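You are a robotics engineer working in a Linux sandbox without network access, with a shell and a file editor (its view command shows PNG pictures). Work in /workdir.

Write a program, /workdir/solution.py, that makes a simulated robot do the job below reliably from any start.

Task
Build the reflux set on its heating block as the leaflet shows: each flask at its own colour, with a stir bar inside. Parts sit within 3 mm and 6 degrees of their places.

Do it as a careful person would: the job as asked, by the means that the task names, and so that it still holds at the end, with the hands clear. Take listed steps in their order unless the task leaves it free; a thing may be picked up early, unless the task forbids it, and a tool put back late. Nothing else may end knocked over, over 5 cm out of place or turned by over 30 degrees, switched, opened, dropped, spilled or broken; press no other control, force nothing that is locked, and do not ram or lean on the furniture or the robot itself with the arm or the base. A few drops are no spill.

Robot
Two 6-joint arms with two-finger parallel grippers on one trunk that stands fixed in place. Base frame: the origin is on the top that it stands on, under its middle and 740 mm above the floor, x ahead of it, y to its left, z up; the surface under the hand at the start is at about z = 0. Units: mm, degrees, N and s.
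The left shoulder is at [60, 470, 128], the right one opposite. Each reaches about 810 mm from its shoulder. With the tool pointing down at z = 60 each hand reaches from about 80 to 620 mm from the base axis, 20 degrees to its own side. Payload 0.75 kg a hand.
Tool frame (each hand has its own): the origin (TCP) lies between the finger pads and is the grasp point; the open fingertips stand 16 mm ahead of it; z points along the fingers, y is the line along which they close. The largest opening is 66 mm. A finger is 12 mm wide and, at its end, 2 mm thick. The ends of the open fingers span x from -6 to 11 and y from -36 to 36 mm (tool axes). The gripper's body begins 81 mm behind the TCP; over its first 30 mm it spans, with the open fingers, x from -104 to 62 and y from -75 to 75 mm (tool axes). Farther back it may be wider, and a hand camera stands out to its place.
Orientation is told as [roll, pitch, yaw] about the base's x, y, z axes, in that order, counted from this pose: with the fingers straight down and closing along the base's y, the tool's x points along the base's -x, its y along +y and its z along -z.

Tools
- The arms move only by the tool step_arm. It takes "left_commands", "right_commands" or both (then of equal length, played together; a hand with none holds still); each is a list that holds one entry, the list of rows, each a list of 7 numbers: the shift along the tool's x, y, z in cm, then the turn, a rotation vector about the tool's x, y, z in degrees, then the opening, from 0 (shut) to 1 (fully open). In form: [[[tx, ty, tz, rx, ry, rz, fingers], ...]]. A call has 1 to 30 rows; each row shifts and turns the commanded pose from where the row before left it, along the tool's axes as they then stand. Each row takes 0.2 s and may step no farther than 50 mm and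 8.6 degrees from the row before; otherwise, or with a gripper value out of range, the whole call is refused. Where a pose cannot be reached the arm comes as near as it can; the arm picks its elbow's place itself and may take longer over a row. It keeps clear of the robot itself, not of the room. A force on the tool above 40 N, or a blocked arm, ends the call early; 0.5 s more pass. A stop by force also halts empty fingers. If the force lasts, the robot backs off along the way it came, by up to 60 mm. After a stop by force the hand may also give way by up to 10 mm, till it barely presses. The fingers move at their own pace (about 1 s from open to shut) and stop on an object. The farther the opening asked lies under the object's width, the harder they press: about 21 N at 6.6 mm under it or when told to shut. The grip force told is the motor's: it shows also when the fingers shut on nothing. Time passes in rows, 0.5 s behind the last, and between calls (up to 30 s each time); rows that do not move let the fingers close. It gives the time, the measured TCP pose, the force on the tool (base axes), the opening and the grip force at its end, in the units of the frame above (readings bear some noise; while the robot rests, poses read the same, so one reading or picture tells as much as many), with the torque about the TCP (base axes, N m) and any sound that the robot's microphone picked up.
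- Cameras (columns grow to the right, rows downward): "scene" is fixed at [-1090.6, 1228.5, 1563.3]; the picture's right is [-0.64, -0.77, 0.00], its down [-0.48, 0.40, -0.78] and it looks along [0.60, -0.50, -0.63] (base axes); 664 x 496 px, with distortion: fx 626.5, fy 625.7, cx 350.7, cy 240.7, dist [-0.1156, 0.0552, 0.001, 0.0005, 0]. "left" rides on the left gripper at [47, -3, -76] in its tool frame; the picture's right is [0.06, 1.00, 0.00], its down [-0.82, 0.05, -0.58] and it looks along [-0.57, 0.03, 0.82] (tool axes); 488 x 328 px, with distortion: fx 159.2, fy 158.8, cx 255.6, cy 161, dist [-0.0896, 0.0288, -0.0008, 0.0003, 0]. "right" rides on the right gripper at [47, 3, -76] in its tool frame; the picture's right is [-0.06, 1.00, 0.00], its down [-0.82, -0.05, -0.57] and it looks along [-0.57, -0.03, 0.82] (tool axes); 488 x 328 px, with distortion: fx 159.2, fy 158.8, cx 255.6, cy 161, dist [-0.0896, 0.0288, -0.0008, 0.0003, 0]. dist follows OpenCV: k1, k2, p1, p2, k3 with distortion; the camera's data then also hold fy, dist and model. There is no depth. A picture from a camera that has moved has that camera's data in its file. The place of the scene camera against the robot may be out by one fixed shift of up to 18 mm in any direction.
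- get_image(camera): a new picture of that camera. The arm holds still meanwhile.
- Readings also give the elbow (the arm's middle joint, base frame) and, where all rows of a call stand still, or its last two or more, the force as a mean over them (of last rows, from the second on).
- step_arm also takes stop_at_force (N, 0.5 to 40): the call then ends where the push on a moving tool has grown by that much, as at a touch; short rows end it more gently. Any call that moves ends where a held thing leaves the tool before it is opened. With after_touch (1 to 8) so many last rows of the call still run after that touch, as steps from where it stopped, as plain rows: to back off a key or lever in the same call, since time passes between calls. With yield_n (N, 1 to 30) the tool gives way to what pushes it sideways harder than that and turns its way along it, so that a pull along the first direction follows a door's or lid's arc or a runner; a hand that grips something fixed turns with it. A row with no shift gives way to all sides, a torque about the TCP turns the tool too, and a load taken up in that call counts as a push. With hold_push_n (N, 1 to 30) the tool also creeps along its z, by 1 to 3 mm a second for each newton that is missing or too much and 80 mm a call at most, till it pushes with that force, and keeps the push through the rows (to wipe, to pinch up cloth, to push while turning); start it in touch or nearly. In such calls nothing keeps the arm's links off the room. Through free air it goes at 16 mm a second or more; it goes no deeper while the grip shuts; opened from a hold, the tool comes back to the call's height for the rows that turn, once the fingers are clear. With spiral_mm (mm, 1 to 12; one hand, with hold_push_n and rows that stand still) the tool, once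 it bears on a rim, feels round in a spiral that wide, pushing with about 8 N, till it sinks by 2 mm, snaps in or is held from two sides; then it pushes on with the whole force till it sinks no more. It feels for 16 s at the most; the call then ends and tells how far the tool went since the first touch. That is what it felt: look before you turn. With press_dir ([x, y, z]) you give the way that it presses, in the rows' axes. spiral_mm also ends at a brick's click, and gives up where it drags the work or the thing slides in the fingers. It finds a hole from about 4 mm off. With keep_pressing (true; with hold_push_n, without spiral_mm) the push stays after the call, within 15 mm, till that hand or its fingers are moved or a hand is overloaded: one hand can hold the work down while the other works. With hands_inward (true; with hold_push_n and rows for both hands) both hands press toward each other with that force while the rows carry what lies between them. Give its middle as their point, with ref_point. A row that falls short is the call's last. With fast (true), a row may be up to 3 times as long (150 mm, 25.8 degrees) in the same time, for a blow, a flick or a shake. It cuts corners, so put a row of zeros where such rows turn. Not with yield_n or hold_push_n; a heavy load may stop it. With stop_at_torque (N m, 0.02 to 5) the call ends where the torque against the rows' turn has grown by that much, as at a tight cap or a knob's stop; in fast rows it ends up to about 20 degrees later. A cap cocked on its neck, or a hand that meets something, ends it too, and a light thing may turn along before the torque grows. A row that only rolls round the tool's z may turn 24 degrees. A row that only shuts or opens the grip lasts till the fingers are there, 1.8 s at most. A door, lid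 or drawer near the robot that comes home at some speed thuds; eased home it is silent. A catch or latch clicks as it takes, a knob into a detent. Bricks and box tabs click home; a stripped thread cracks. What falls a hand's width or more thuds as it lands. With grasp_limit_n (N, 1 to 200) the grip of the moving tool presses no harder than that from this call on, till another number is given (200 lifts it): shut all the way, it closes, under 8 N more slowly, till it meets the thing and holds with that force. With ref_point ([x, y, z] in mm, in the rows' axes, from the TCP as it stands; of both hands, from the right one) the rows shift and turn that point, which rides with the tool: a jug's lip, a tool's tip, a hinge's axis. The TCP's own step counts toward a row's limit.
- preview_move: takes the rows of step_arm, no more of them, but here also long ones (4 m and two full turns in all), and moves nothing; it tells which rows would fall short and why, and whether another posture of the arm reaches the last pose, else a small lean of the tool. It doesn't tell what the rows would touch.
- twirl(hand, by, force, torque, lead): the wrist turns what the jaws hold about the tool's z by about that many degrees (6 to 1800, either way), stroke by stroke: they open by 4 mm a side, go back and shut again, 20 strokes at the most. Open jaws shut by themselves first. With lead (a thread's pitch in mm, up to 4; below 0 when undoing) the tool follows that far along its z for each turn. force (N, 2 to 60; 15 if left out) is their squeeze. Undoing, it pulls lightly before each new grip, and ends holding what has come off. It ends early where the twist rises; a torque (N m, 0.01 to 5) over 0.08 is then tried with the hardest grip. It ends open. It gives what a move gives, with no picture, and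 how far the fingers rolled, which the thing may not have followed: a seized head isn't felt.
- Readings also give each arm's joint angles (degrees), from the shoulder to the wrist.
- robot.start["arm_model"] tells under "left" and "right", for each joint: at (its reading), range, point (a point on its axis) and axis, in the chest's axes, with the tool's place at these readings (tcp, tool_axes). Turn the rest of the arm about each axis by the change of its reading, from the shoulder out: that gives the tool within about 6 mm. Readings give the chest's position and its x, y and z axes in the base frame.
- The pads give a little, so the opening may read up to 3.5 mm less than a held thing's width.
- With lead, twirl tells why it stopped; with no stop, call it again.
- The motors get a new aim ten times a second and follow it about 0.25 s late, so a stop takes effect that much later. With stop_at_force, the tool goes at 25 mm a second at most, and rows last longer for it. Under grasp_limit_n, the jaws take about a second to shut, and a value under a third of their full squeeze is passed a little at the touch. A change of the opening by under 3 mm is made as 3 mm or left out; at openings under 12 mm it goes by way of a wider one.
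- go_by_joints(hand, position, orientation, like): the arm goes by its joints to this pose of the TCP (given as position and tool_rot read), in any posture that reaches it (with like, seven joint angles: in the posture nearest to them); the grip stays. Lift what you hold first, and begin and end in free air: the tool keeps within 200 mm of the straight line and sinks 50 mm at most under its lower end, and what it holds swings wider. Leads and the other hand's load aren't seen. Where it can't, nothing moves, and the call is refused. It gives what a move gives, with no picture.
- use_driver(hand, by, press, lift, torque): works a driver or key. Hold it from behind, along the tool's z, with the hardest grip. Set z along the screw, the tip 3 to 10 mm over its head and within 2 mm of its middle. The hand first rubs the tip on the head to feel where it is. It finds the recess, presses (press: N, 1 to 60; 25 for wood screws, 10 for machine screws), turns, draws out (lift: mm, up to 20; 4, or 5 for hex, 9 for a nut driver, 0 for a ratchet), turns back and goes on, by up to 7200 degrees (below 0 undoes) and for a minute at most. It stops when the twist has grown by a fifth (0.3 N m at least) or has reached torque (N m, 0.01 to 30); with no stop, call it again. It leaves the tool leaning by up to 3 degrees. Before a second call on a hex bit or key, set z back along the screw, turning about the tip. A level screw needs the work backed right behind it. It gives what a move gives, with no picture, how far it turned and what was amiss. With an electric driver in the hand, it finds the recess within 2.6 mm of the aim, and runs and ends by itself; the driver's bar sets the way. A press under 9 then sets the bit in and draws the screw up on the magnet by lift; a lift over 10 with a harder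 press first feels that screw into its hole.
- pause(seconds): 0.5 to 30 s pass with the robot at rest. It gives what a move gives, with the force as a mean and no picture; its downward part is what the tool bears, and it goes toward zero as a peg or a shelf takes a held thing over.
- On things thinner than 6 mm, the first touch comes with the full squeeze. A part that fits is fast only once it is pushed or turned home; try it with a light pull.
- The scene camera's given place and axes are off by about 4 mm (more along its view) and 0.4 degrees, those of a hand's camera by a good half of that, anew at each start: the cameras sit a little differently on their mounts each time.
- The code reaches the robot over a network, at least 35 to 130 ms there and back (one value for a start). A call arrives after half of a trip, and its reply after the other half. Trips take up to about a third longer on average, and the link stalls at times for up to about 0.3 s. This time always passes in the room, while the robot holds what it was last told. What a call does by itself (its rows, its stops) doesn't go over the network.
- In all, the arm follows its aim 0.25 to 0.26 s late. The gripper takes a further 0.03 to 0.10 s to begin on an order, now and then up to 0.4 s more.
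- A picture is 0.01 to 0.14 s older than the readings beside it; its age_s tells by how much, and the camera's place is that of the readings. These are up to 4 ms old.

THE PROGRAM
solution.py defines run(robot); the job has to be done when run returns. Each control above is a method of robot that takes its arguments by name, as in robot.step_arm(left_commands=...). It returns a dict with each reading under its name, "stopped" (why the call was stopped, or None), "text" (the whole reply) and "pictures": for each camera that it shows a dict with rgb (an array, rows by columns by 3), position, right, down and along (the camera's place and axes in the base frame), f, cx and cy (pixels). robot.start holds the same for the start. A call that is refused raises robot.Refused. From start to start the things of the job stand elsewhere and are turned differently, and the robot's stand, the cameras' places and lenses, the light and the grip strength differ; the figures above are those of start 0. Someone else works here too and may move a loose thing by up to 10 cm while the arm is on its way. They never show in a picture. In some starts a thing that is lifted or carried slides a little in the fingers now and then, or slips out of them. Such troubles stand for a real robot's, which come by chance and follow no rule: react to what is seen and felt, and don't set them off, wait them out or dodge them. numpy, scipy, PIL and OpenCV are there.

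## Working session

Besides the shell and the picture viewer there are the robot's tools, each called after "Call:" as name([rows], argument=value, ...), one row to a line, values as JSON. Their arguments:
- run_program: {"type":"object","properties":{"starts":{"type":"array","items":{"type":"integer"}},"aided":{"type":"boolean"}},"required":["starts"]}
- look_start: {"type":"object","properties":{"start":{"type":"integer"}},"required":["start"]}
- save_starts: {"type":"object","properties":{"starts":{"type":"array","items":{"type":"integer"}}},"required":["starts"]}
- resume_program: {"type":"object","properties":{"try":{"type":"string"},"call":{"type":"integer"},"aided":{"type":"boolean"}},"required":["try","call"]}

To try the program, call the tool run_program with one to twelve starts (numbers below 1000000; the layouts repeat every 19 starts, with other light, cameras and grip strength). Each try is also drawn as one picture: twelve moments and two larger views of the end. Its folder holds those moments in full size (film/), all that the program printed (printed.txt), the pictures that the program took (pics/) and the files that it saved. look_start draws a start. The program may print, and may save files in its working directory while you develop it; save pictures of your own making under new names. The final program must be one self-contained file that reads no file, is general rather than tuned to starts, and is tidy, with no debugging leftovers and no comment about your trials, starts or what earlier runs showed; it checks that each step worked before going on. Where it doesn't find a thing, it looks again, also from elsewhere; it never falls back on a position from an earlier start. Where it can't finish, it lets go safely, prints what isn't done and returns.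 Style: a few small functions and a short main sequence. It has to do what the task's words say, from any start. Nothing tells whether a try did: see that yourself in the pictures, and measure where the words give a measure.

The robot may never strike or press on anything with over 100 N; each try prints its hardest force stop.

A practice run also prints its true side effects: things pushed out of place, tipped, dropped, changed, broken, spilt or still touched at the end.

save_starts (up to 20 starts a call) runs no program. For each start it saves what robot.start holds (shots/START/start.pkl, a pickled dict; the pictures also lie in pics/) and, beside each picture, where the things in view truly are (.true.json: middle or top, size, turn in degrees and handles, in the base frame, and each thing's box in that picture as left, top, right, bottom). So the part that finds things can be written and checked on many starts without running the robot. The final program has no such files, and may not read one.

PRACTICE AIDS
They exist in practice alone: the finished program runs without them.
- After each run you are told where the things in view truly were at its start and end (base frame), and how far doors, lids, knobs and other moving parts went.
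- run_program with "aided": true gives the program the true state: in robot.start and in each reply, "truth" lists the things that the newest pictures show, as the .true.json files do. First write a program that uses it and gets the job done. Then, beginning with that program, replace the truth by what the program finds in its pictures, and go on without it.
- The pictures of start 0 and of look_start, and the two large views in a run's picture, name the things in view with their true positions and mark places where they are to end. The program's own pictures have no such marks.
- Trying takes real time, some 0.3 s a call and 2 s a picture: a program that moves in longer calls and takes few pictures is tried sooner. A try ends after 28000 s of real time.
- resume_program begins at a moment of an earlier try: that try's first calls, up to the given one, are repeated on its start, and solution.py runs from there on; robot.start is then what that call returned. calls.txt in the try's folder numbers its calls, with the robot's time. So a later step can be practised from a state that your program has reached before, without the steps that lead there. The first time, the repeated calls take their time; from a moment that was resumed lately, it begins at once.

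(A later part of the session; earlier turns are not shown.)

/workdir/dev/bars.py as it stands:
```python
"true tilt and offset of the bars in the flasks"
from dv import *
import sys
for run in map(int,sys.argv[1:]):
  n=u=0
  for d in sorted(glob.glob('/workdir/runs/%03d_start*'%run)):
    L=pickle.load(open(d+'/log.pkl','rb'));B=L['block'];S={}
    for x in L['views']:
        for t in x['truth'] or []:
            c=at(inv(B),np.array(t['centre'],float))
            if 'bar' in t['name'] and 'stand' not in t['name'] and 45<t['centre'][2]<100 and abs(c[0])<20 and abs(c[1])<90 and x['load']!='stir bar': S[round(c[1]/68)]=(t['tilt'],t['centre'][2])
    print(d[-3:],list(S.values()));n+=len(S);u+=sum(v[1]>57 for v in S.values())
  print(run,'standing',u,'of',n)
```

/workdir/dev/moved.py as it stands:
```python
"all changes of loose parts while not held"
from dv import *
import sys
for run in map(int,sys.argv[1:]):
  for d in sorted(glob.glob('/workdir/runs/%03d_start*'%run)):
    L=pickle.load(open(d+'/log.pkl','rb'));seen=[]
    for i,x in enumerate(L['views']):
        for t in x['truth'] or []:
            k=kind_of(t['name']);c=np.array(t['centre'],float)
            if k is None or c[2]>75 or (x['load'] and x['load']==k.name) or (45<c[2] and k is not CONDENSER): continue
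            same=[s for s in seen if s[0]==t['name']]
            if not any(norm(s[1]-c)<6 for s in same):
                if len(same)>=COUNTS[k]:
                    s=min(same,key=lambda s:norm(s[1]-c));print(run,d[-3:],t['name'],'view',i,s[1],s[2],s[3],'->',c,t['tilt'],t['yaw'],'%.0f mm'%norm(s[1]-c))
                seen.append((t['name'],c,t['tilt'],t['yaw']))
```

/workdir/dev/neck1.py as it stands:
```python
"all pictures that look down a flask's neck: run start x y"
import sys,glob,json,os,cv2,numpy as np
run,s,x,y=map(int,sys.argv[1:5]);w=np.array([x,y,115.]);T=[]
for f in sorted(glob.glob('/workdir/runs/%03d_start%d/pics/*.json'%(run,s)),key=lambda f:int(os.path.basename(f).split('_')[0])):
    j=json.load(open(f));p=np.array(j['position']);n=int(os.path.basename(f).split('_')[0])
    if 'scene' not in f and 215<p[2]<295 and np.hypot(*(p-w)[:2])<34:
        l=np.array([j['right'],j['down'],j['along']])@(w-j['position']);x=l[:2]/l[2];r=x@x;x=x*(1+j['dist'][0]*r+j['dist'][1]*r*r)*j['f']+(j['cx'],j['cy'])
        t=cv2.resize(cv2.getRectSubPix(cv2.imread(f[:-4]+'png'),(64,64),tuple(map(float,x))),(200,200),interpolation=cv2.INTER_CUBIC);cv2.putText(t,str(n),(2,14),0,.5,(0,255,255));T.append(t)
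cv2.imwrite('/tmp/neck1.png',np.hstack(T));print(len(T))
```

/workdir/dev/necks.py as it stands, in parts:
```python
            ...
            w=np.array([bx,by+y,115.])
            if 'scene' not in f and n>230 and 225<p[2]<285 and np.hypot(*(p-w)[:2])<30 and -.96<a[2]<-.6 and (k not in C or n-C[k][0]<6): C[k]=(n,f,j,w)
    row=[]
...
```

```bash
cd /workdir; cd dev; sed -i 's/n-C\[k\]\[0\]<6/n-C[k][0]<6 or n>380/' necks.py; sed -i 's/ or n>380//' necks.py; python3 necks.py 34; ls ../runs/034_start401 ../runs/034_start401/film; ls ../runs/034_start401/pics | sort -n | tail -12
```

```text
../runs/034_start401:
calls.txt
film
film.png
pics
printed.txt
solution.py

../runs/034_start401/film:
00_0s.png
01_42s.png
02_80s.png
03_133s.png
04_196s.png
05_300s.png
06_419s.png
07_580s.png
08_753s.png
09_930s.png
10_1091s.png
11_1249s.png
794_right.json
794_right.png
798_left.json
798_left.png
799_right.json
799_right.png
812_right.json
812_right.png
817_right.json
817_right.png
819_right.json
819_right.png
```

View /tmp/necks.png

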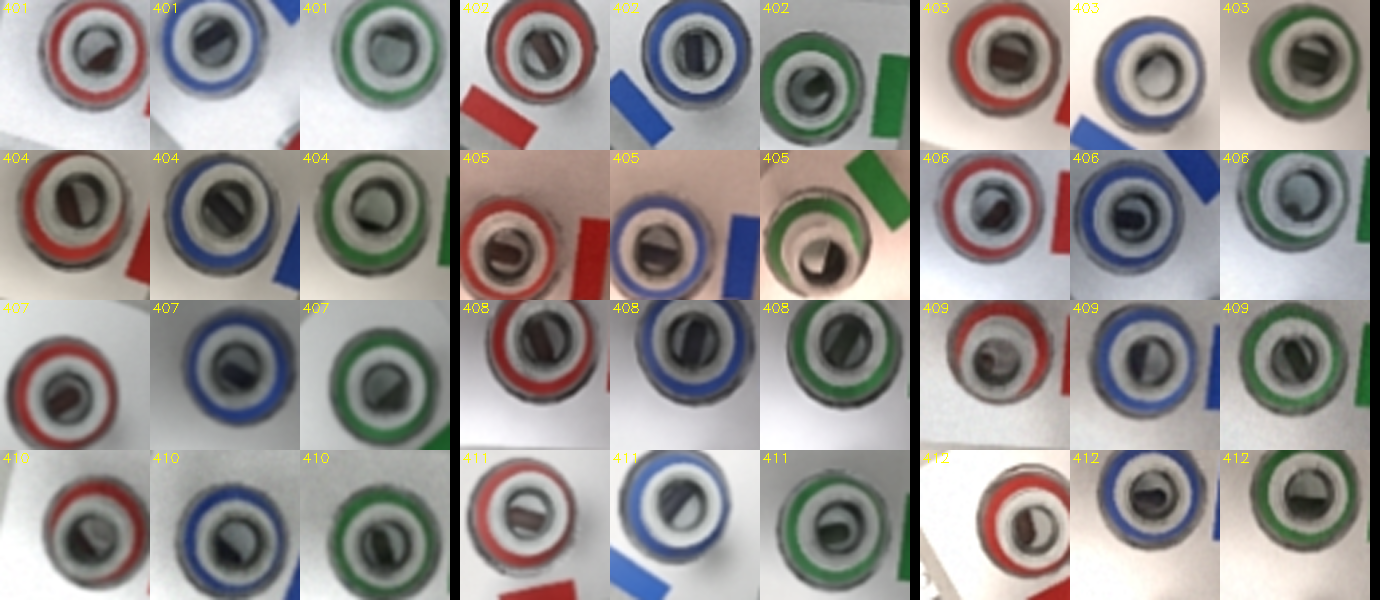

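View /workdir/runs/034_start401/film.png

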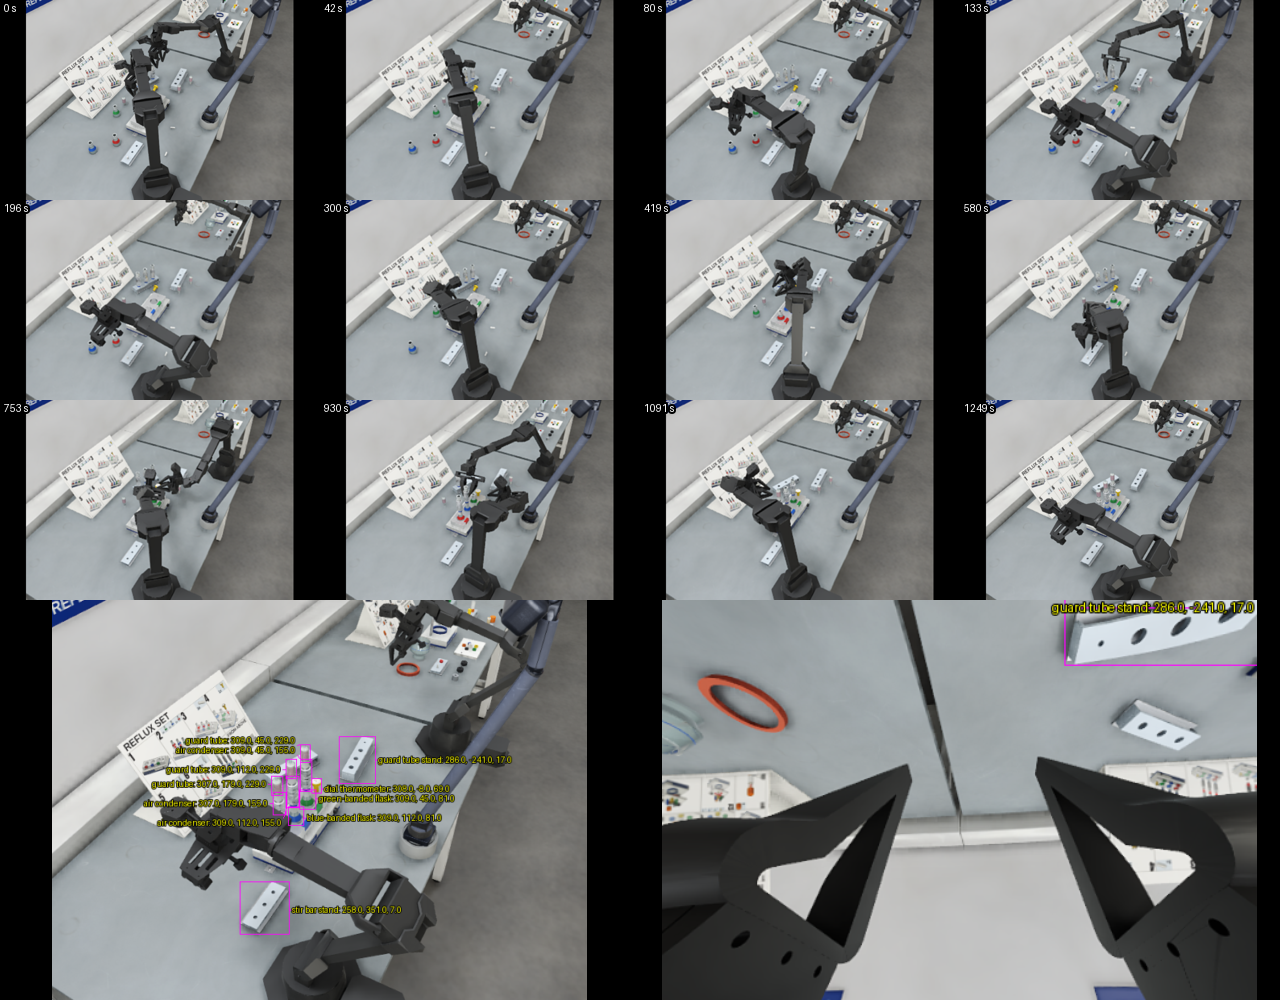

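```bash
cd /workdir/dev; python3 neck1.py 34 403 309 112; cp /tmp/neck1.png /tmp/a.png; python3 neck1.py 34 409 307 79; python3 - <<'E'
import cv2,numpy as np
a,b=cv2.imread('/tmp/a.png'),cv2.imread('/tmp/neck1.png');w=max(a.shape[1],b.shape[1])
cv2.imwrite('/tmp/neck1.png',cv2.resize(np.vstack([np.pad(x,((0,0),(0,w-x.shape[1]),(0,0))) for x in(a,b)]),None,fx=1.5,fy=1.5,interpolation=cv2.INTER_CUBIC))
E
cat ../runs/034_start403/printed.txt; grep -n "get_image" ../runs/034_start403/calls.txt | sed -n 1,3p
```

```text
3
2
The reflux set is built.
5:5 6.4 s get_image
7:7 11.0 s get_image
9:9 13.0 s get_image
```

View /tmp/neck1.png

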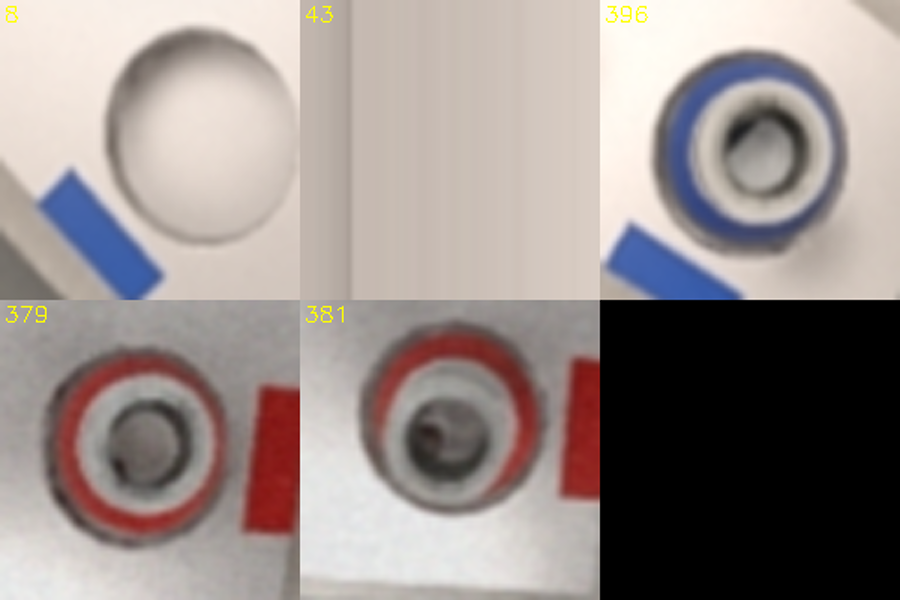

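```bash
cd /workdir; cat dev/after.sh; cat dev/hist.py; cat dev/x4.py | head -70; ls runs/032_start372
```

```text
#!/bin/sh
# after an aided run N: restore logs and summarise
cd /workdir; for d in runs/$(printf %03d $1)_start*; do [ -f $d/out.txt ] && cp $d/out.txt $d/printed.txt; done
cd dev; python3 fin.py $1 | tr '\n' ';' | sed 's/max tilt/T/g;s/rim misses/M/g'; echo; python3 moved.py $1; python3 bars.py $1 | grep -v '(9., 5..0), (9., 5..0), (9., 5..0)'; grep -c TAKEN ../runs/$(printf %03d $1)_start*/printed.txt | sed 's/.*start//;s/.printed.txt//' | tr '\n' ' '
"history of true places per thing name: python3 hist.py run start [name]"
import sys,glob,pickle,numpy as np
d=glob.glob('/workdir/runs/%03d_start%s'%(int(sys.argv[1]),sys.argv[2]))[0];L=pickle.load(open(d+'/log.pkl','rb'))
H=[]
lo,hi=(int(sys.argv[4]),int(sys.argv[5])) if len(sys.argv)>4 else (0,9999)
for i,x in enumerate(L['views']):
    for t in x['truth'] or []:
        if len(sys.argv)>3 and sys.argv[3] not in t['name']: continue
        for h in H:
            if h[0]==t['name'] and np.abs(np.subtract(h[1],t['centre'])).max()<=1 and abs(h[2]-t['tilt'])<2: h[4]=i;break
        else: H.append([t['name'],t['centre'],t['tilt'],i,i])
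for h in H:
    if lo<=h[3]<=hi: print(h[0][:16],np.int32(h[1]),'tilt',h[2],'views',h[3],h[4])
from rec import *
import contextlib
def run(robot):
    robot=Rec(robot);t=time.time()
    try:
        with open('out.txt','w') as f, contextlib.redirect_stdout(f): sol.run(robot)
    finally:
        save();print(*[l for l in open('out.txt') if l.startswith(('Try','No s','Stop','Not','The','!!'))],'END t',robot.t,'real %.0f'%(time.time()-t),'MB',__import__('resource').getrusage(0).ru_maxrss//1024)
calls.txt
film
film.png
log.pkl
out.txt
pics
printed.txt
solution.py
```

```bash
cd /workdir/dev; cat bars.py; for r in 17 18 19 21 24 25 29 30 31 32; do echo "run $r"; python3 bars.py $r 2>&1 | cut -c1-150; done
```

```text
"true tilt and offset of the bars in the flasks"
from dv import *
import sys
for run in map(int,sys.argv[1:]):
  n=u=0
  for d in sorted(glob.glob('/workdir/runs/%03d_start*'%run)):
    L=pickle.load(open(d+'/log.pkl','rb'));B=L['block'];S={}
    for x in L['views']:
        for t in x['truth'] or []:
            c=at(inv(B),np.array(t['centre'],float))
            if 'bar' in t['name'] and 'stand' not in t['name'] and 45<t['centre'][2]<100 and abs(c[0])<20 and abs(c[1])<90 and x['load']!='stir bar': S[round(c[1]/68)]=(t['tilt'],t['centre'][2])
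    print(d[-3:],list(S.values()));n+=len(S);u+=sum(v[1]>57 for v in S.values())
  print(run,'standing',u,'of',n)
run 17
215 [(148, 61.0), (90, 54.0), (90, 54.0)]
216 [(90, 54.0), (0, 63.0), (90, 54.0)]
217 [(90, 54.0), (90, 54.0), (0, 63.0)]
219 [(153, 62.0), (90, 54.0), (90, 54.0)]
220 [(90, 54.0), (180, 63.0), (90, 54.0)]
221 [(90, 54.0), (92, 54.0), (180, 63.0)]
222 [(180, 63.0), (92, 54.0), (0, 63.0)]
223 [(90, 54.0), (28, 62.0), (180, 63.0)]
224 [(90, 54.0), (90, 54.0), (90, 54.0)]
225 [(99, 56.0)]
226 [(91, 55.0), (90, 54.0), (90, 54.0)]
227 [(90, 54.0), (90, 54.0), (90, 54.0)]
17 standing 10 of 34
run 18
228 [(90, 54.0), (90, 54.0), (90, 54.0)]
230 [(90, 54.0), (0, 63.0), (90, 54.0)]
231 [(90, 54.0), (29, 62.0), (0, 63.0)]
234 [(144, 61.0), (90, 54.0), (90, 54.0)]
235 [(180, 63.0), (90, 54.0), (90, 54.0)]
236 [(90, 54.0), (0, 63.0), (0, 63.0)]
240 [(90, 54.0), (90, 54.0), (147, 61.0)]
241 [(90, 54.0), (180, 63.0), (90, 54.0)]
243 [(90, 54.0), (90, 54.0), (90, 54.0)]
244 [(147, 61.0), (90, 54.0)]
245 [(90, 54.0), (90, 54.0), (90, 54.0)]
246 [(180, 63.0), (90, 54.0), (90, 54.0)]
18 standing 11 of 35
run 19
248 [(90, 54.0), (90, 54.0), (92, 54.0)]
249 [(90, 54.0), (90, 54.0), (90, 54.0)]
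251 [(0, 63.0), (90, 54.0), (90, 54.0)]
252 [(28, 62.0), (90, 54.0), (90, 54.0)]
253 [(90, 54.0), (90, 54.0), (90, 54.0)]
255 [(90, 54.0), (90, 54.0), (92, 54.0)]
256 [(90, 54.0), (90, 54.0), (90, 54.0)]
257 [(90, 54.0), (90, 54.0), (40, 61.0)]
258 [(0, 63.0), (90, 54.0), (158, 62.0)]
261 [(0, 63.0), (90, 54.0), (90, 54.0)]
263 [(90, 54.0), (180, 63.0), (90, 54.0)]
264 [(90, 54.0), (28, 62.0), (0, 63.0)]
19 standing 9 of 36
run 21
278 [(90, 54.0), (90, 54.0), (90, 54.0)]
279 [(90, 54.0), (90, 54.0), (90, 54.0)]
280 [(90, 54.0), (90, 54.0), (90, 54.0)]
281 [(92, 54.0), (90, 54.0), (90, 54.0)]
282 [(90, 54.0), (90, 54.0), (90, 54.0)]
283 [(90, 54.0), (92, 54.0), (90, 54.0)]
284 [(90, 54.0), (90, 54.0), (90, 54.0)]
285 [(90, 54.0), (90, 54.0), (90, 54.0)]
287 [(90, 54.0), (92, 54.0), (92, 54.0)]
288 [(92, 54.0), (90, 54.0), (90, 54.0)]
291 [(92, 54.0), (90, 54.0), (90, 54.0)]
292 [(90, 54.0), (0, 63.0), (90, 54.0)]
21 standing 1 of 36
run 24
293 [(92, 54.0), (90, 54.0), (90, 54.0)]
294 [(142, 61.0), (90, 54.0), (90, 54.0)]
295 [(90, 54.0), (90, 54.0), (150, 62.0)]
296 [(90, 54.0), (90, 54.0), (90, 54.0)]
297 [(90, 54.0), (90, 54.0), (90, 54.0)]
298 [(90, 54.0), (0, 63.0), (90, 54.0)]
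299 [(22, 62.0), (90, 54.0), (90, 54.0)]
300 [(90, 54.0), (90, 54.0), (90, 54.0)]
301 [(90, 54.0), (90, 54.0), (90, 54.0)]
302 [(92, 54.0), (90, 54.0), (0, 63.0)]
303 [(90, 54.0), (90, 54.0), (90, 54.0)]
304 [(92, 54.0), (90, 54.0), (90, 54.0)]
24 standing 5 of 36
run 25
305 [(92, 54.0), (92, 54.0), (90, 54.0)]
306 [(90, 54.0), (90, 54.0), (90, 54.0)]
307 [(145, 61.0), (161, 62.0), (90, 54.0)]
308 [(90, 54.0), (90, 54.0), (90, 54.0)]
309 [(90, 54.0), (31, 61.0), (90, 54.0)]
310 [(92, 54.0), (150, 62.0), (92, 54.0)]
311 [(92, 54.0), (90, 54.0)]
312 [(92, 54.0), (90, 54.0), (90, 54.0)]
313 [(92, 54.0), (92, 54.0), (90, 54.0)]
314 [(92, 54.0), (90, 54.0), (90, 54.0)]
315 [(90, 54.0), (90, 54.0), (90, 54.0)]
316 [(92, 54.0), (92, 54.0), (90, 54.0)]
25 standing 4 of 35
run 29
327 [(90, 54.0), (90, 54.0), (90, 54.0)]
328 [(90, 54.0), (90, 54.0), (90, 54.0)]
329 [(165, 62.0), (92, 54.0), (90, 54.0)]
330 [(90, 54.0), (90, 54.0), (90, 54.0)]
331 [(90, 54.0), (90, 54.0), (90, 54.0)]
332 [(92, 54.0), (90, 54.0), (90, 54.0)]
333 [(90, 54.0), (90, 54.0), (90, 54.0)]
334 [(90, 54.0), (92, 54.0), (90, 54.0)]
335 [(90, 54.0), (90, 54.0), (90, 54.0)]
336 [(90, 54.0), (92, 54.0), (92, 54.0)]
337 [(90, 54.0), (90, 54.0), (90, 54.0)]
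338 [(90, 54.0), (92, 54.0), (90, 54.0)]
29 standing 1 of 36
run 30
339 [(90, 54.0), (90, 54.0), (90, 54.0)]
340 [(90, 54.0), (0, 63.0), (90, 54.0)]
341 [(90, 54.0), (90, 54.0), (90, 54.0)]
342 [(90, 54.0), (90, 54.0), (90, 54.0)]
343 [(90, 54.0), (90, 54.0), (90, 54.0)]
344 [(90, 54.0), (92, 54.0), (90, 54.0)]
345 [(92, 54.0), (90, 54.0), (90, 54.0)]
346 [(90, 54.0), (90, 54.0), (92, 54.0)]
347 [(90, 54.0), (90, 54.0), (0, 63.0)]
348 [(158, 62.0), (90, 54.0), (90, 54.0)]
349 [(90, 54.0), (90, 54.0), (90, 54.0)]
350 [(90, 54.0), (90, 54.0), (90, 54.0)]
30 standing 3 of 36
run 31
351 [(90, 54.0), (90, 54.0), (90, 54.0)]
352 [(90, 54.0), (90, 54.0), (92, 54.0)]
354 [(92, 54.0), (90, 54.0), (90, 54.0)]
356 [(92, 54.0), (90, 54.0), (90, 54.0)]
357 [(90, 54.0), (90, 54.0), (92, 54.0)]
358 [(90, 54.0), (92, 54.0), (90, 54.0)]
359 [(90, 54.0), (90, 54.0), (90, 54.0)]
31 standing 0 of 21
run 32
372 [(92, 54.0), (90, 54.0), (90, 54.0)]
374 [(90, 54.0), (92, 54.0), (90, 54.0)]
379 [(90, 54.0), (90, 54.0), (92, 54.0)]
380 [(92, 54.0), (90, 54.0), (90, 54.0)]
381 [(92, 54.0), (92, 54.0), (90, 54.0)]
382 [(90, 54.0), (90, 54.0), (90, 54.0)]
383 [(90, 54.0), (90, 54.0), (90, 54.0)]
384 [(90, 54.0), (90, 54.0), (92, 54.0)]
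385 [(90, 54.0), (90, 54.0), (90, 54.0)]
386 [(92, 54.0), (90, 54.0), (90, 54.0)]
387 [(90, 54.0), (90, 54.0), (90, 54.0)]
388 [(90, 54.0), (90, 54.0), (90, 54.0)]
32 standing 0 of 36
```

Call:
run_program(starts=[413,414,415,416,417,418,419,420,421,422,423,424])

```text
start 413: the program ran to its end; ended at 1189 s after 725 calls; force stops 0; side effects: none; picture: runs/035_start413/film.png
truly, at the start (base frame, mm): red-banded flask middle [375.0, 334.0, 34.0], turned 1.0 degrees; short stir bar middle [305.0, 288.0, 4.0], turned -176.0 degrees; air condenser middle [310.0, -179.0, 70.0], turned -94.0 degrees; guard tube middle [403.0, -265.0, 34.0], turned -91.0 degrees; blue-banded flask middle [427.0, 466.0, 34.0], turned 127.0 degrees; short stir bar middle [364.0, 288.0, 4.0], turned 63.0 degrees; air condenser middle [306.0, -234.0, 70.0], turned -94.0 degrees; guard tube middle [112.0, -322.0, 34.0], turned -94.0 degrees; green-banded flask middle [363.0, 217.0, 34.0], turned -1.0 degrees; short stir bar middle [384.0, 155.0, 4.0], turned -159.0 degrees; air condenser middle [303.0, -289.0, 70.0], turned -94.0 degrees; guard tube middle [387.0, 3.0, 34.0], turned 54.0 degrees; dial thermometer middle [411.0, -219.0, 9.0], turned 171.0 degrees; condenser stand middle [306.0, -234.0, 15.0], turned -94.0 degrees; reflux leaflet middle [571.0, 16.0, 133.0], turned -89.0 degrees; guard tube stand middle [170.0, -249.0, 17.0], turned -105.0 degrees
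truly, at the end (base frame, mm): red-banded flask middle [259.0, 131.0, 81.0], turned -10.0 degrees; air condenser middle [259.0, 131.0, 155.0], turned 2.0 degrees; guard tube middle [259.0, 131.0, 229.0], turned 26.0 degrees; blue-banded flask middle [258.0, 62.0, 81.0], turned 38.0 degrees; air condenser middle [258.0, 62.0, 155.0], turned 1.0 degrees; guard tube middle [258.0, -5.0, 229.0], turned 175.0 degrees; green-banded flask middle [258.0, -6.0, 81.0], turned -8.0 degrees; air condenser middle [258.0, -6.0, 155.0], turned -130.0 degrees; guard tube middle [258.0, 62.0, 229.0], turned 61.0 degrees; dial thermometer middle [258.0, -58.0, 69.0], turned -179.0 degrees; stir bar stand middle [208.0, 300.0, 7.0], turned -90.0 degrees; condenser stand middle [306.0, -234.0, 15.0], turned -94.0 degrees; guard tube stand middle [170.0, -249.0, 17.0], turned -105.0 degrees
The reflux set is built.

start 414: the program ran to its end; ended at 1266 s after 764 calls; force stops 0; side effects: none; picture: runs/035_start414/film.png
truly, at the start (base frame, mm): red-banded flask middle [349.0, 300.0, 34.0], turned -126.0 degrees; short stir bar middle [180.0, 371.0, 18.0], turned -63.0 degrees; air condenser middle [343.0, -172.0, 70.0], turned -94.0 degrees; guard tube middle [272.0, -174.0, 34.0], turned 130.0 degrees; blue-banded flask middle [374.0, 402.0, 34.0], turned -171.0 degrees; short stir bar middle [291.0, 237.0, 4.0], turned -43.0 degrees; air condenser middle [339.0, -227.0, 70.0], turned -94.0 degrees; guard tube middle [268.0, -221.0, 11.0], turned -90.0 degrees; green-banded flask middle [385.0, 81.0, 34.0], turned 94.0 degrees; short stir bar middle [138.0, 110.0, 4.0], turned -70.0 degrees; air condenser middle [335.0, -282.0, 70.0], turned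 -94.0 degrees; guard tube middle [353.0, -86.0, 34.0], turned 16.0 degrees; dial thermometer middle [141.0, -268.0, 9.0], turned -18.0 degrees; reflux leaflet middle [542.0, 118.0, 133.0], turned -87.0 degrees; condenser stand middle [339.0, -227.0, 15.0], turned -94.0 degrees; guard tube stand middle [218.0, -240.0, 17.0], turned -90.0 degrees
truly, at the end (base frame, mm): red-banded flask middle [257.0, 131.0, 81.0], turned -128.0 degrees; air condenser middle [257.0, 131.0, 155.0], turned -6.0 degrees; guard tube middle [257.0, 62.0, 229.0], turned 177.0 degrees; blue-banded flask middle [257.0, 62.0, 81.0], turned 95.0 degrees; air condenser middle [257.0, 62.0, 155.0], turned -5.0 degrees; guard tube middle [259.0, -5.0, 229.0], turned 7.0 degrees; green-banded flask middle [258.0, -5.0, 81.0], turned 69.0 degrees; air condenser middle [258.0, -5.0, 155.0], turned -94.0 degrees; guard tube middle [257.0, 131.0, 229.0], turned -5.0 degrees; dial thermometer middle [258.0, -58.0, 69.0], turned -176.0 degrees; stir bar stand middle [198.0, 335.0, 7.0], turned -63.0 degrees; guard tube stand middle [216.0, -239.0, 17.0], turned -92.0 degrees; condenser stand middle [339.0, -227.0, 15.0], turned -94.0 degrees
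The reflux set is built.

start 415: the program ran to its end; ended at 1538 s after 916 calls; force stops 0; side effects: none; picture: runs/035_start415/film.png
truly, at the start (base frame, mm): red-banded flask middle [336.0, 388.0, 34.0], turned -66.0 degrees; short stir bar middle [121.0, 267.0, 4.0], turned -170.0 degrees; air condenser middle [453.0, -74.0, 70.0], turned -93.0 degrees; guard tube middle [281.0, -188.0, 11.0], turned -130.0 degrees; blue-banded flask middle [325.0, 461.0, 34.0], turned -156.0 degrees; short stir bar middle [121.0, 321.0, 4.0], turned 47.0 degrees; air condenser middle [450.0, -129.0, 70.0], turned -93.0 degrees; guard tube middle [413.0, -323.0, 34.0], turned -65.0 degrees; green-banded flask middle [439.0, 179.0, 34.0], turned -67.0 degrees; short stir bar middle [275.0, 246.0, 4.0], turned -51.0 degrees; air condenser middle [448.0, -184.0, 70.0], turned -93.0 degrees; guard tube middle [453.0, -290.0, 34.0], turned 8.0 degrees; dial thermometer middle [38.0, -270.0, 9.0], turned 88.0 degrees; condenser stand middle [450.0, -129.0, 15.0], turned -93.0 degrees; stir bar stand middle [258.0, 350.0, 7.0], turned -90.0 degrees; guard tube stand middle [168.0, -208.0, 17.0], turned -124.0 degrees
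truly, at the end (base frame, mm): red-banded flask middle [309.0, 180.0, 81.0], turned -63.0 degrees; air condenser middle [308.0, 180.0, 155.0], turned 20.0 degrees; guard tube middle [308.0, 45.0, 229.0], turned 24.0 degrees; blue-banded flask middle [308.0, 113.0, 81.0], turned -160.0 degrees; air condenser middle [308.0, 113.0, 155.0], turned -21.0 degrees; guard tube middle [308.0, 113.0, 229.0], turned -92.0 degrees; green-banded flask middle [308.0, 45.0, 81.0], turned -96.0 degrees; air condenser middle [308.0, 45.0, 155.0], turned -68.0 degrees; guard tube middle [308.0, 179.0, 229.0], turned 135.0 degrees; dial thermometer middle [308.0, -8.0, 69.0], turned 177.0 degrees; stir bar stand middle [258.0, 350.0, 7.0], turned -90.0 degrees; guard tube stand middle [168.0, -208.0, 17.0], turned -124.0 degrees
Trying again, since the green flask is not in front of the fingers.
Trying again, since the green flask is no longer where it was.
The reflux set is built.

start 416: the program ran to its end; ended at 1380 s after 839 calls; force stops 0; side effects: none; picture: runs/035_start416/film.png
truly, at the start (base frame, mm): red-banded flask middle [348.0, 269.0, 34.0], turned 63.0 degrees; short stir bar middle [169.0, 366.0, 18.0], turned -95.0 degrees; air condenser middle [275.0, -209.0, 70.0], turned -91.0 degrees; guard tube middle [164.0, -124.0, 28.0], turned 131.0 degrees; blue-banded flask middle [302.0, 425.0, 34.0], turned 88.0 degrees; short stir bar middle [-15.0, 267.0, 4.0], turned 157.0 degrees; air condenser middle [274.0, -264.0, 70.0], turned -91.0 degrees; guard tube middle [287.0, -70.0, 34.0], turned -42.0 degrees; green-banded flask middle [321.0, 141.0, 34.0], turned 164.0 degrees; short stir bar middle [136.0, 212.0, 4.0],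 turned 111.0 degrees; air condenser middle [273.0, -319.0, 70.0], turned -91.0 degrees; guard tube middle [282.0, 13.0, 34.0], turned -114.0 degrees; dial thermometer middle [331.0, -75.0, 9.0], turned 136.0 degrees; reflux leaflet middle [556.0, 14.0, 133.0], turned -91.0 degrees; condenser stand middle [274.0, -264.0, 15.0], turned -91.0 degrees; guard tube stand middle [168.0, -240.0, 17.0], turned -90.0 degrees
truly, at the end (base frame, mm): red-banded flask middle [208.0, 131.0, 81.0], turned 70.0 degrees; air condenser middle [209.0, 63.0, 155.0], turned -15.0 degrees; guard tube middle [209.0, -6.0, 229.0], turned -137.0 degrees; blue-banded flask middle [209.0, 63.0, 81.0], turned -20.0 degrees; air condenser middle [208.0, -6.0, 155.0], turned -120.0 degrees; guard tube middle [208.0, 131.0, 229.0], turned -93.0 degrees; green-banded flask middle [208.0, -5.0, 81.0], turned 153.0 degrees; air condenser middle [208.0, 131.0, 155.0], turned -118.0 degrees; guard tube middle [209.0, 63.0, 229.0], turned 174.0 degrees; dial thermometer middle [208.0, -58.0, 69.0], turned -70.0 degrees; stir bar stand middle [165.0, 326.0, 7.0], turned -94.0 degrees; condenser stand middle [274.0, -265.0, 15.0], turned -91.0 degrees; guard tube stand middle [168.0, -240.0, 17.0], turned -90.0 degrees
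Trying again, since the red flask is no longer where it was.
The reflux set is built.

start 417: the program ran to its end; ended at 1332 s after 835 calls; force stops 0; side effects: none; picture: runs/035_start417/film.png
truly, at the start (base frame, mm): red-banded flask middle [426.0, 260.0, 34.0], turned 132.0 degrees; short stir bar middle [371.0, 323.0, 4.0], turned 99.0 degrees; air condenser middle [339.0, -197.0, 70.0], turned -69.0 degrees; guard tube middle [394.0, 120.0, 34.0], turned 137.0 degrees; blue-banded flask middle [457.0, 425.0, 34.0], turned -32.0 degrees; short stir bar middle [147.0, 196.0, 4.0], turned -99.0 degrees; air condenser middle [359.0, -249.0, 70.0], turned -69.0 degrees; guard tube middle [239.0, -354.0, 34.0], turned 125.0 degrees; green-banded flask middle [334.0, 235.0, 34.0], turned -47.0 degrees; short stir bar middle [284.0, 265.0, 4.0], turned -46.0 degrees; air condenser middle [378.0, -300.0, 70.0], turned -69.0 degrees; guard tube middle [397.0, -51.0, 34.0], turned 33.0 degrees; dial thermometer middle [330.0, -58.0, 9.0], turned 6.0 degrees; condenser stand middle [359.0, -249.0, 15.0], turned -69.0 degrees; guard tube stand middle [222.0, -257.0, 17.0], turned -104.0 degrees; reflux leaflet middle [611.0, -37.0, 133.0], turned -96.0 degrees
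truly, at the end (base frame, mm): red-banded flask middle [259.0, 131.0, 81.0], turned 99.0 degrees; air condenser middle [259.0, 131.0, 155.0], turned 36.0 degrees; guard tube middle [256.0, 62.0, 229.0], turned 172.0 degrees; blue-banded flask middle [257.0, 62.0, 81.0], turned -84.0 degrees; air condenser middle [258.0, -5.0, 155.0], turned 12.0 degrees; guard tube middle [258.0, -6.0, 229.0], turned 99.0 degrees; green-banded flask middle [258.0, -6.0, 81.0], turned -45.0 degrees; air condenser middle [257.0, 62.0, 155.0], turned -86.0 degrees; guard tube middle [259.0, 131.0, 229.0], turned 11.0 degrees; dial thermometer middle [258.0, -58.0, 69.0], turned 164.0 degrees; stir bar stand middle [208.0, 300.0, 7.0], turned -90.0 degrees; guard tube stand middle [222.0, -257.0, 17.0], turned -104.0 degrees; condenser stand middle [359.0, -249.0, 15.0], turned -69.0 degrees
Trying again, since the blue flask is no longer where it was.
The reflux set is built.

start 418: the program ran to its end; ended at 1203 s after 737 calls; force stops 0; side effects: none; picture: runs/035_start418/film.png
truly, at the start (base frame, mm): red-banded flask middle [363.0, 362.0, 34.0], turned 108.0 degrees; short stir bar middle [231.0, 376.0, 4.0], turned -156.0 degrees; air condenser middle [388.0, -200.0, 70.0], turned -96.0 degrees; guard tube middle [266.0, -178.0, 34.0], turned -111.0 degrees; blue-banded flask middle [285.0, 516.0, 34.0], turned 126.0 degrees; short stir bar middle [312.0, 271.0, 4.0], turned -27.0 degrees; air condenser middle [382.0, -255.0, 70.0], turned -96.0 degrees; guard tube middle [400.0, 67.0, 34.0], turned 143.0 degrees; green-banded flask middle [381.0, 147.0, 34.0], turned -126.0 degrees; short stir bar middle [74.0, 218.0, 4.0], turned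 -118.0 degrees; air condenser middle [376.0, -309.0, 70.0], turned -96.0 degrees; guard tube middle [281.0, -356.0, 34.0], turned 161.0 degrees; dial thermometer middle [367.0, -86.0, 9.0], turned -94.0 degrees; condenser stand middle [382.0, -255.0, 15.0], turned -96.0 degrees; guard tube stand middle [218.0, -240.0, 17.0], turned -90.0 degrees; reflux leaflet middle [568.0, 124.0, 133.0], turned -86.0 degrees
truly, at the end (base frame, mm): red-banded flask middle [257.0, 130.0, 81.0], turned 96.0 degrees; air condenser middle [258.0, 130.0, 155.0], turned 10.0 degrees; guard tube middle [258.0, -6.0, 229.0], turned -64.0 degrees; blue-banded flask middle [259.0, 63.0, 81.0], turned -15.0 degrees; air condenser middle [259.0, 63.0, 155.0], turned 1.0 degrees; guard tube middle [257.0, 130.0, 229.0], turned 109.0 degrees; green-banded flask middle [258.0, -6.0, 81.0], turned -170.0 degrees; air condenser middle [258.0, -6.0, 155.0], turned -100.0 degrees; guard tube middle [259.0, 63.0, 229.0], turned 127.0 degrees; dial thermometer middle [258.0, -58.0, 69.0], turned -145.0 degrees; guard tube stand middle [218.0, -240.0, 17.0], turned -90.0 degrees; condenser stand middle [381.0, -255.0, 15.0], turned -97.0 degrees; stir bar stand middle [123.0, 216.0, 7.0], turned -116.0 degrees
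The reflux set is built.

start 419: the program ran to its end; ended at 1415 s after 868 calls; force stops 0; side effects: none; picture: runs/035_start419/film.png
truly, at the start (base frame, mm): red-banded flask middle [291.0, 271.0, 34.0], turned -98.0 degrees; short stir bar middle [309.0, 381.0, 4.0], turned 142.0 degrees; air condenser middle [284.0, -150.0, 70.0], turned -86.0 degrees; guard tube middle [72.0, -187.0, 34.0], turned 175.0 degrees; blue-banded flask middle [251.0, 366.0, 34.0], turned 98.0 degrees; short stir bar middle [13.0, 222.0, 4.0], turned -33.0 degrees; air condenser middle [288.0, -204.0, 70.0], turned -86.0 degrees; guard tube middle [320.0, -355.0, 34.0], turned -111.0 degrees; green-banded flask middle [395.0, 138.0, 34.0], turned -158.0 degrees; short stir bar middle [225.0, 216.0, 4.0], turned -98.0 degrees; air condenser middle [291.0, -259.0, 70.0], turned -86.0 degrees; guard tube middle [60.0, -257.0, 34.0], turned 18.0 degrees; dial thermometer middle [387.0, -105.0, 8.0], turned -156.0 degrees; condenser stand middle [288.0, -204.0, 15.0], turned -86.0 degrees; guard tube stand middle [168.0, -240.0, 17.0], turned -90.0 degrees; reflux leaflet middle [557.0, 55.0, 133.0], turned -90.0 degrees
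truly, at the end (base frame, mm): red-banded flask middle [209.0, 131.0, 81.0], turned -91.0 degrees; air condenser middle [209.0, 131.0, 155.0], turned -3.0 degrees; guard tube middle [209.0, 131.0, 229.0], turned -137.0 degrees; blue-banded flask middle [208.0, 63.0, 81.0], turned 76.0 degrees; air condenser middle [208.0, 63.0, 155.0], turned -3.0 degrees; guard tube middle [208.0, 63.0, 229.0], turned -141.0 degrees; green-banded flask middle [207.0, -6.0, 81.0], turned 163.0 degrees; air condenser middle [208.0, -6.0, 155.0], turned -114.0 degrees; guard tube middle [208.0, -6.0, 229.0], turned 53.0 degrees; dial thermometer middle [208.0, -58.0, 69.0], turned 141.0 degrees; stir bar stand middle [158.0, 300.0, 7.0], turned -90.0 degrees; guard tube stand middle [168.0, -240.0, 17.0], turned -90.0 degrees; condenser stand middle [287.0, -205.0, 15.0], turned -87.0 degrees
Trying again, since the blue flask is no longer where it was.
The reflux set is built.

start 420: the program ran to its end; ended at 1371 s after 862 calls; force stops 0; side effects: none; picture: runs/035_start420/film.png
truly, at the start (base frame, mm): red-banded flask middle [362.0, 335.0, 34.0], turned -96.0 degrees; short stir bar middle [258.0, 390.0, 18.0], turned -90.0 degrees; air condenser middle [469.0, -59.0, 70.0], turned -111.0 degrees; guard tube middle [212.0, -252.0, 34.0], turned -54.0 degrees; blue-banded flask middle [438.0, 425.0, 34.0], turned -60.0 degrees; short stir bar middle [113.0, 282.0, 4.0], turned -174.0 degrees; air condenser middle [449.0, -110.0, 70.0], turned -111.0 degrees; guard tube middle [475.0, 91.0, 34.0], turned -42.0 degrees; green-banded flask middle [473.0, 174.0, 34.0], turned 73.0 degrees; short stir bar middle [156.0, 120.0, 4.0], turned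 110.0 degrees; air condenser middle [429.0, -162.0, 70.0], turned -111.0 degrees; guard tube middle [241.0, -144.0, 34.0], turned 93.0 degrees; dial thermometer middle [381.0, -88.0, 9.0], turned 1.0 degrees; guard tube stand middle [286.0, -241.0, 17.0], turned -84.0 degrees; condenser stand middle [449.0, -110.0, 15.0], turned -111.0 degrees; stir bar stand middle [258.0, 350.0, 7.0], turned -90.0 degrees
truly, at the end (base frame, mm): air condenser middle [309.0, 45.0, 155.0], turned -84.0 degrees; guard tube middle [309.0, 113.0, 229.0], turned -148.0 degrees; blue-banded flask middle [309.0, 113.0, 81.0], turned -127.0 degrees; short stir bar middle [312.0, 39.0, 54.0], turned 41.0 degrees; air condenser middle [309.0, 113.0, 155.0], turned -113.0 degrees; guard tube middle [307.0, 181.0, 229.0], turned -69.0 degrees; green-banded flask middle [309.0, 44.0, 81.0], turned 35.0 degrees; air condenser middle [307.0, 180.0, 155.0], turned -131.0 degrees; guard tube middle [309.0, 44.0, 229.0], turned 37.0 degrees; dial thermometer middle [308.0, -8.0, 69.0], turned 73.0 degrees; stir bar stand middle [258.0, 351.0, 7.0], turned -90.0 degrees; guard tube stand middle [286.0, -241.0, 17.0], turned -84.0 degrees
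Trying again, since the green flask is no longer where it was.
The reflux set is built.

start 421: the program ran to its end; ended at 1379 s after 831 calls; force stops 0; side effects: none; picture: runs/035_start421/film.png
truly, at the start (base frame, mm): red-banded flask middle [452.0, 269.0, 34.0], turned -56.0 degrees; short stir bar middle [137.0, 324.0, 4.0], turned -168.0 degrees; air condenser middle [419.0, -150.0, 70.0], turned -121.0 degrees; guard tube middle [352.0, -327.0, 34.0], turned -28.0 degrees; blue-banded flask middle [375.0, 370.0, 34.0], turned -124.0 degrees; short stir bar middle [388.0, 234.0, 4.0], turned -89.0 degrees; air condenser middle [390.0, -197.0, 70.0], turned -121.0 degrees; guard tube middle [240.0, -306.0, 34.0], turned 110.0 degrees; green-banded flask middle [372.0, 300.0, 34.0], turned -74.0 degrees; short stir bar middle [202.0, 231.0, 4.0], turned 25.0 degrees; air condenser middle [362.0, -245.0, 70.0], turned -121.0 degrees; guard tube middle [439.0, -36.0, 34.0], turned 134.0 degrees; dial thermometer middle [198.0, -103.0, 9.0], turned -85.0 degrees; guard tube stand middle [268.0, -190.0, 17.0], turned -90.0 degrees; condenser stand middle [390.0, -197.0, 15.0], turned -121.0 degrees; stir bar stand middle [258.0, 350.0, 7.0], turned -90.0 degrees
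truly, at the end (base frame, mm): red-banded flask middle [309.0, 181.0, 81.0], turned -93.0 degrees; air condenser middle [308.0, 112.0, 155.0], turned -34.0 degrees; guard tube middle [309.0, 181.0, 229.0], turned 114.0 degrees; blue-banded flask middle [308.0, 112.0, 81.0], turned -163.0 degrees; air condenser middle [309.0, 45.0, 155.0], turned -127.0 degrees; guard tube middle [309.0, 45.0, 229.0], turned -107.0 degrees; green-banded flask middle [309.0, 45.0, 81.0], turned -90.0 degrees; air condenser middle [309.0, 181.0, 155.0], turned -153.0 degrees; guard tube middle [308.0, 112.0, 229.0], turned 124.0 degrees; dial thermometer middle [308.0, -8.0, 69.0], turned 161.0 degrees; stir bar stand middle [258.0, 350.0, 7.0], turned -90.0 degrees; guard tube stand middle [268.0, -190.0, 17.0], turned -90.0 degrees; condenser stand middle [390.0, -197.0, 15.0], turned -121.0 degrees
Trying again, since the blue flask is no longer where it was.
The reflux set is built.

start 422: the program ran to its end; ended at 1280 s after 802 calls; force stops 0; side effects: none; picture: runs/035_start422/film.png
truly, at the start (base frame, mm): red-banded flask middle [438.0, 252.0, 34.0], turned -133.0 degrees; short stir bar middle [273.0, 441.0, 4.0], turned -135.0 degrees; air condenser middle [434.0, -134.0, 70.0], turned -88.0 degrees; guard tube middle [173.0, -282.0, 34.0], turned 162.0 degrees; blue-banded flask middle [375.0, 392.0, 34.0], turned 144.0 degrees; short stir bar middle [147.0, 347.0, 4.0], turned 174.0 degrees; air condenser middle [437.0, -189.0, 70.0], turned -88.0 degrees; guard tube middle [473.0, -13.0, 34.0], turned 149.0 degrees; green-banded flask middle [360.0, 318.0, 34.0], turned -64.0 degrees; short stir bar middle [295.0, 278.0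, 4.0], turned 101.0 degrees; air condenser middle [439.0, -244.0, 70.0], turned -88.0 degrees; guard tube middle [265.0, -65.0, 34.0], turned 43.0 degrees; dial thermometer middle [302.0, -378.0, 9.0], turned -164.0 degrees; guard tube stand middle [330.0, -229.0, 17.0], turned -85.0 degrees; condenser stand middle [437.0, -189.0, 15.0], turned -88.0 degrees; stir bar stand middle [258.0, 350.0, 7.0], turned -90.0 degrees
truly, at the end (base frame, mm): red-banded flask middle [309.0, 181.0, 81.0], turned -166.0 degrees; air condenser middle [309.0, 113.0, 155.0], turned -18.0 degrees; guard tube middle [309.0, 181.0, 229.0], turned -99.0 degrees; blue-banded flask middle [309.0, 113.0, 81.0], turned 63.0 degrees; short stir bar middle [310.0, 39.0, 62.0], turned 5.0 degrees; air condenser middle [307.0, 45.0, 155.0], turned -93.0 degrees; guard tube middle [309.0, 113.0, 229.0], turned 150.0 degrees; green-banded flask middle [308.0, 45.0, 81.0], turned -133.0 degrees; air condenser middle [309.0, 181.0, 155.0], turned -131.0 degrees; guard tube middle [308.0, 44.0, 229.0], turned 33.0 degrees; dial thermometer middle [308.0, -8.0, 69.0], turned 146.0 degrees; stir bar stand middle [258.0, 350.0, 7.0], turned -90.0 degrees; guard tube stand middle [330.0, -229.0, 17.0], turned -85.0 degrees; condenser stand middle [436.0, -190.0, 15.0], turned -87.0 degrees
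Trying again, since the condenser cannot be brought to its place.
The reflux set is built.

start 423: the program ran to its end; ended at 1249 s after 787 calls; force stops 0; side effects: none; picture: runs/035_start423/film.png
truly, at the start (base frame, mm): red-banded flask middle [412.0, 257.0, 34.0], turned 36.0 degrees; short stir bar middle [118.0, 286.0, 4.0], turned 135.0 degrees; air condenser middle [445.0, -66.0, 70.0], turned -95.0 degrees; guard tube middle [408.0, 95.0, 34.0], turned -105.0 degrees; blue-banded flask middle [369.0, 488.0, 34.0], turned 58.0 degrees; short stir bar middle [79.0, 265.0, 4.0], turned -114.0 degrees; air condenser middle [441.0, -121.0, 70.0], turned -95.0 degrees; guard tube middle [172.0, -232.0, 34.0], turned -164.0 degrees; green-banded flask middle [337.0, 269.0, 34.0], turned 151.0 degrees; short stir bar middle [67.0, 184.0, 4.0], turned 142.0 degrees; air condenser middle [437.0, -176.0, 70.0], turned -95.0 degrees; guard tube middle [224.0, -69.0, 34.0], turned -115.0 degrees; dial thermometer middle [304.0, -333.0, 9.0], turned -142.0 degrees; guard tube stand middle [326.0, -193.0, 17.0], turned -102.0 degrees; condenser stand middle [441.0, -121.0, 15.0], turned -95.0 degrees; stir bar stand middle [258.0, 350.0, 7.0], turned -90.0 degrees
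truly, at the end (base frame, mm): air condenser middle [307.0, 44.0, 155.0], turned -71.0 degrees; guard tube middle [307.0, 43.0, 229.0], turned -87.0 degrees; blue-banded flask middle [307.0, 113.0, 81.0], turned -36.0 degrees; short stir bar middle [312.0, 48.0, 54.0], turned 98.0 degrees; air condenser middle [307.0, 113.0, 155.0], turned -101.0 degrees; guard tube middle [309.0, 180.0, 229.0], turned 124.0 degrees; green-banded flask middle [307.0, 44.0, 81.0], turned 168.0 degrees; air condenser middle [309.0, 180.0, 155.0], turned -113.0 degrees; guard tube middle [307.0, 113.0, 229.0], turned -156.0 degrees; dial thermometer middle [308.0, -8.0, 69.0], turned 148.0 degrees; stir bar stand middle [258.0, 350.0, 7.0], turned -90.0 degrees; guard tube stand middle [326.0, -193.0, 17.0], turned -102.0 degrees
The reflux set is built.

start 424: the program ran to its end; ended at 1209 s after 736 calls; force stops 0; side effects: none; picture: runs/035_start424/film.png
truly, at the start (base frame, mm): red-banded flask middle [325.0, 372.0, 34.0], turned -98.0 degrees; short stir bar middle [216.0, 366.0, 4.0], turned -21.0 degrees; air condenser middle [318.0, -169.0, 70.0], turned -94.0 degrees; guard tube middle [398.0, -279.0, 34.0], turned -104.0 degrees; blue-banded flask middle [366.0, 293.0, 34.0], turned 74.0 degrees; short stir bar middle [117.0, 223.0, 18.0], turned -94.0 degrees; air condenser middle [314.0, -224.0, 70.0], turned -94.0 degrees; guard tube middle [129.0, -322.0, 34.0], turned 139.0 degrees; green-banded flask middle [290.0, 260.0, 34.0], turned 73.0 degrees; short stir bar middle [237.0, 230.0, 4.0], turned -48.0 degrees; air condenser middle [310.0, -279.0, 70.0], turned -94.0 degrees; guard tube middle [343.0, -52.0, 34.0], turned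 150.0 degrees; dial thermometer middle [401.0, -197.0, 9.0], turned 147.0 degrees; condenser stand middle [314.0, -224.0, 15.0], turned -94.0 degrees; guard tube stand middle [218.0, -240.0, 17.0], turned -90.0 degrees; reflux leaflet middle [529.0, 116.0, 133.0], turned -97.0 degrees
truly, at the end (base frame, mm): red-banded flask middle [258.0, 131.0, 81.0], turned -99.0 degrees; air condenser middle [258.0, 131.0, 155.0], turned -1.0 degrees; guard tube middle [258.0, 131.0, 229.0], turned 18.0 degrees; blue-banded flask middle [259.0, 62.0, 81.0], turned 63.0 degrees; air condenser middle [259.0, 62.0, 155.0], turned 0.0 degrees; guard tube middle [259.0, 62.0, 229.0], turned 54.0 degrees; green-banded flask middle [258.0, -6.0, 81.0], turned 110.0 degrees; air condenser middle [258.0, -6.0, 155.0], turned -118.0 degrees; guard tube middle [257.0, -6.0, 229.0], turned 112.0 degrees; dial thermometer middle [258.0, -58.0, 69.0], turned 99.0 degrees; guard tube stand middle [218.0, -240.0, 17.0], turned -90.0 degrees; condenser stand middle [314.0, -224.0, 15.0], turned -95.0 degrees; stir bar stand middle [117.0, 223.0, 7.0], turned -94.0 degrees
The reflux set is built.
```

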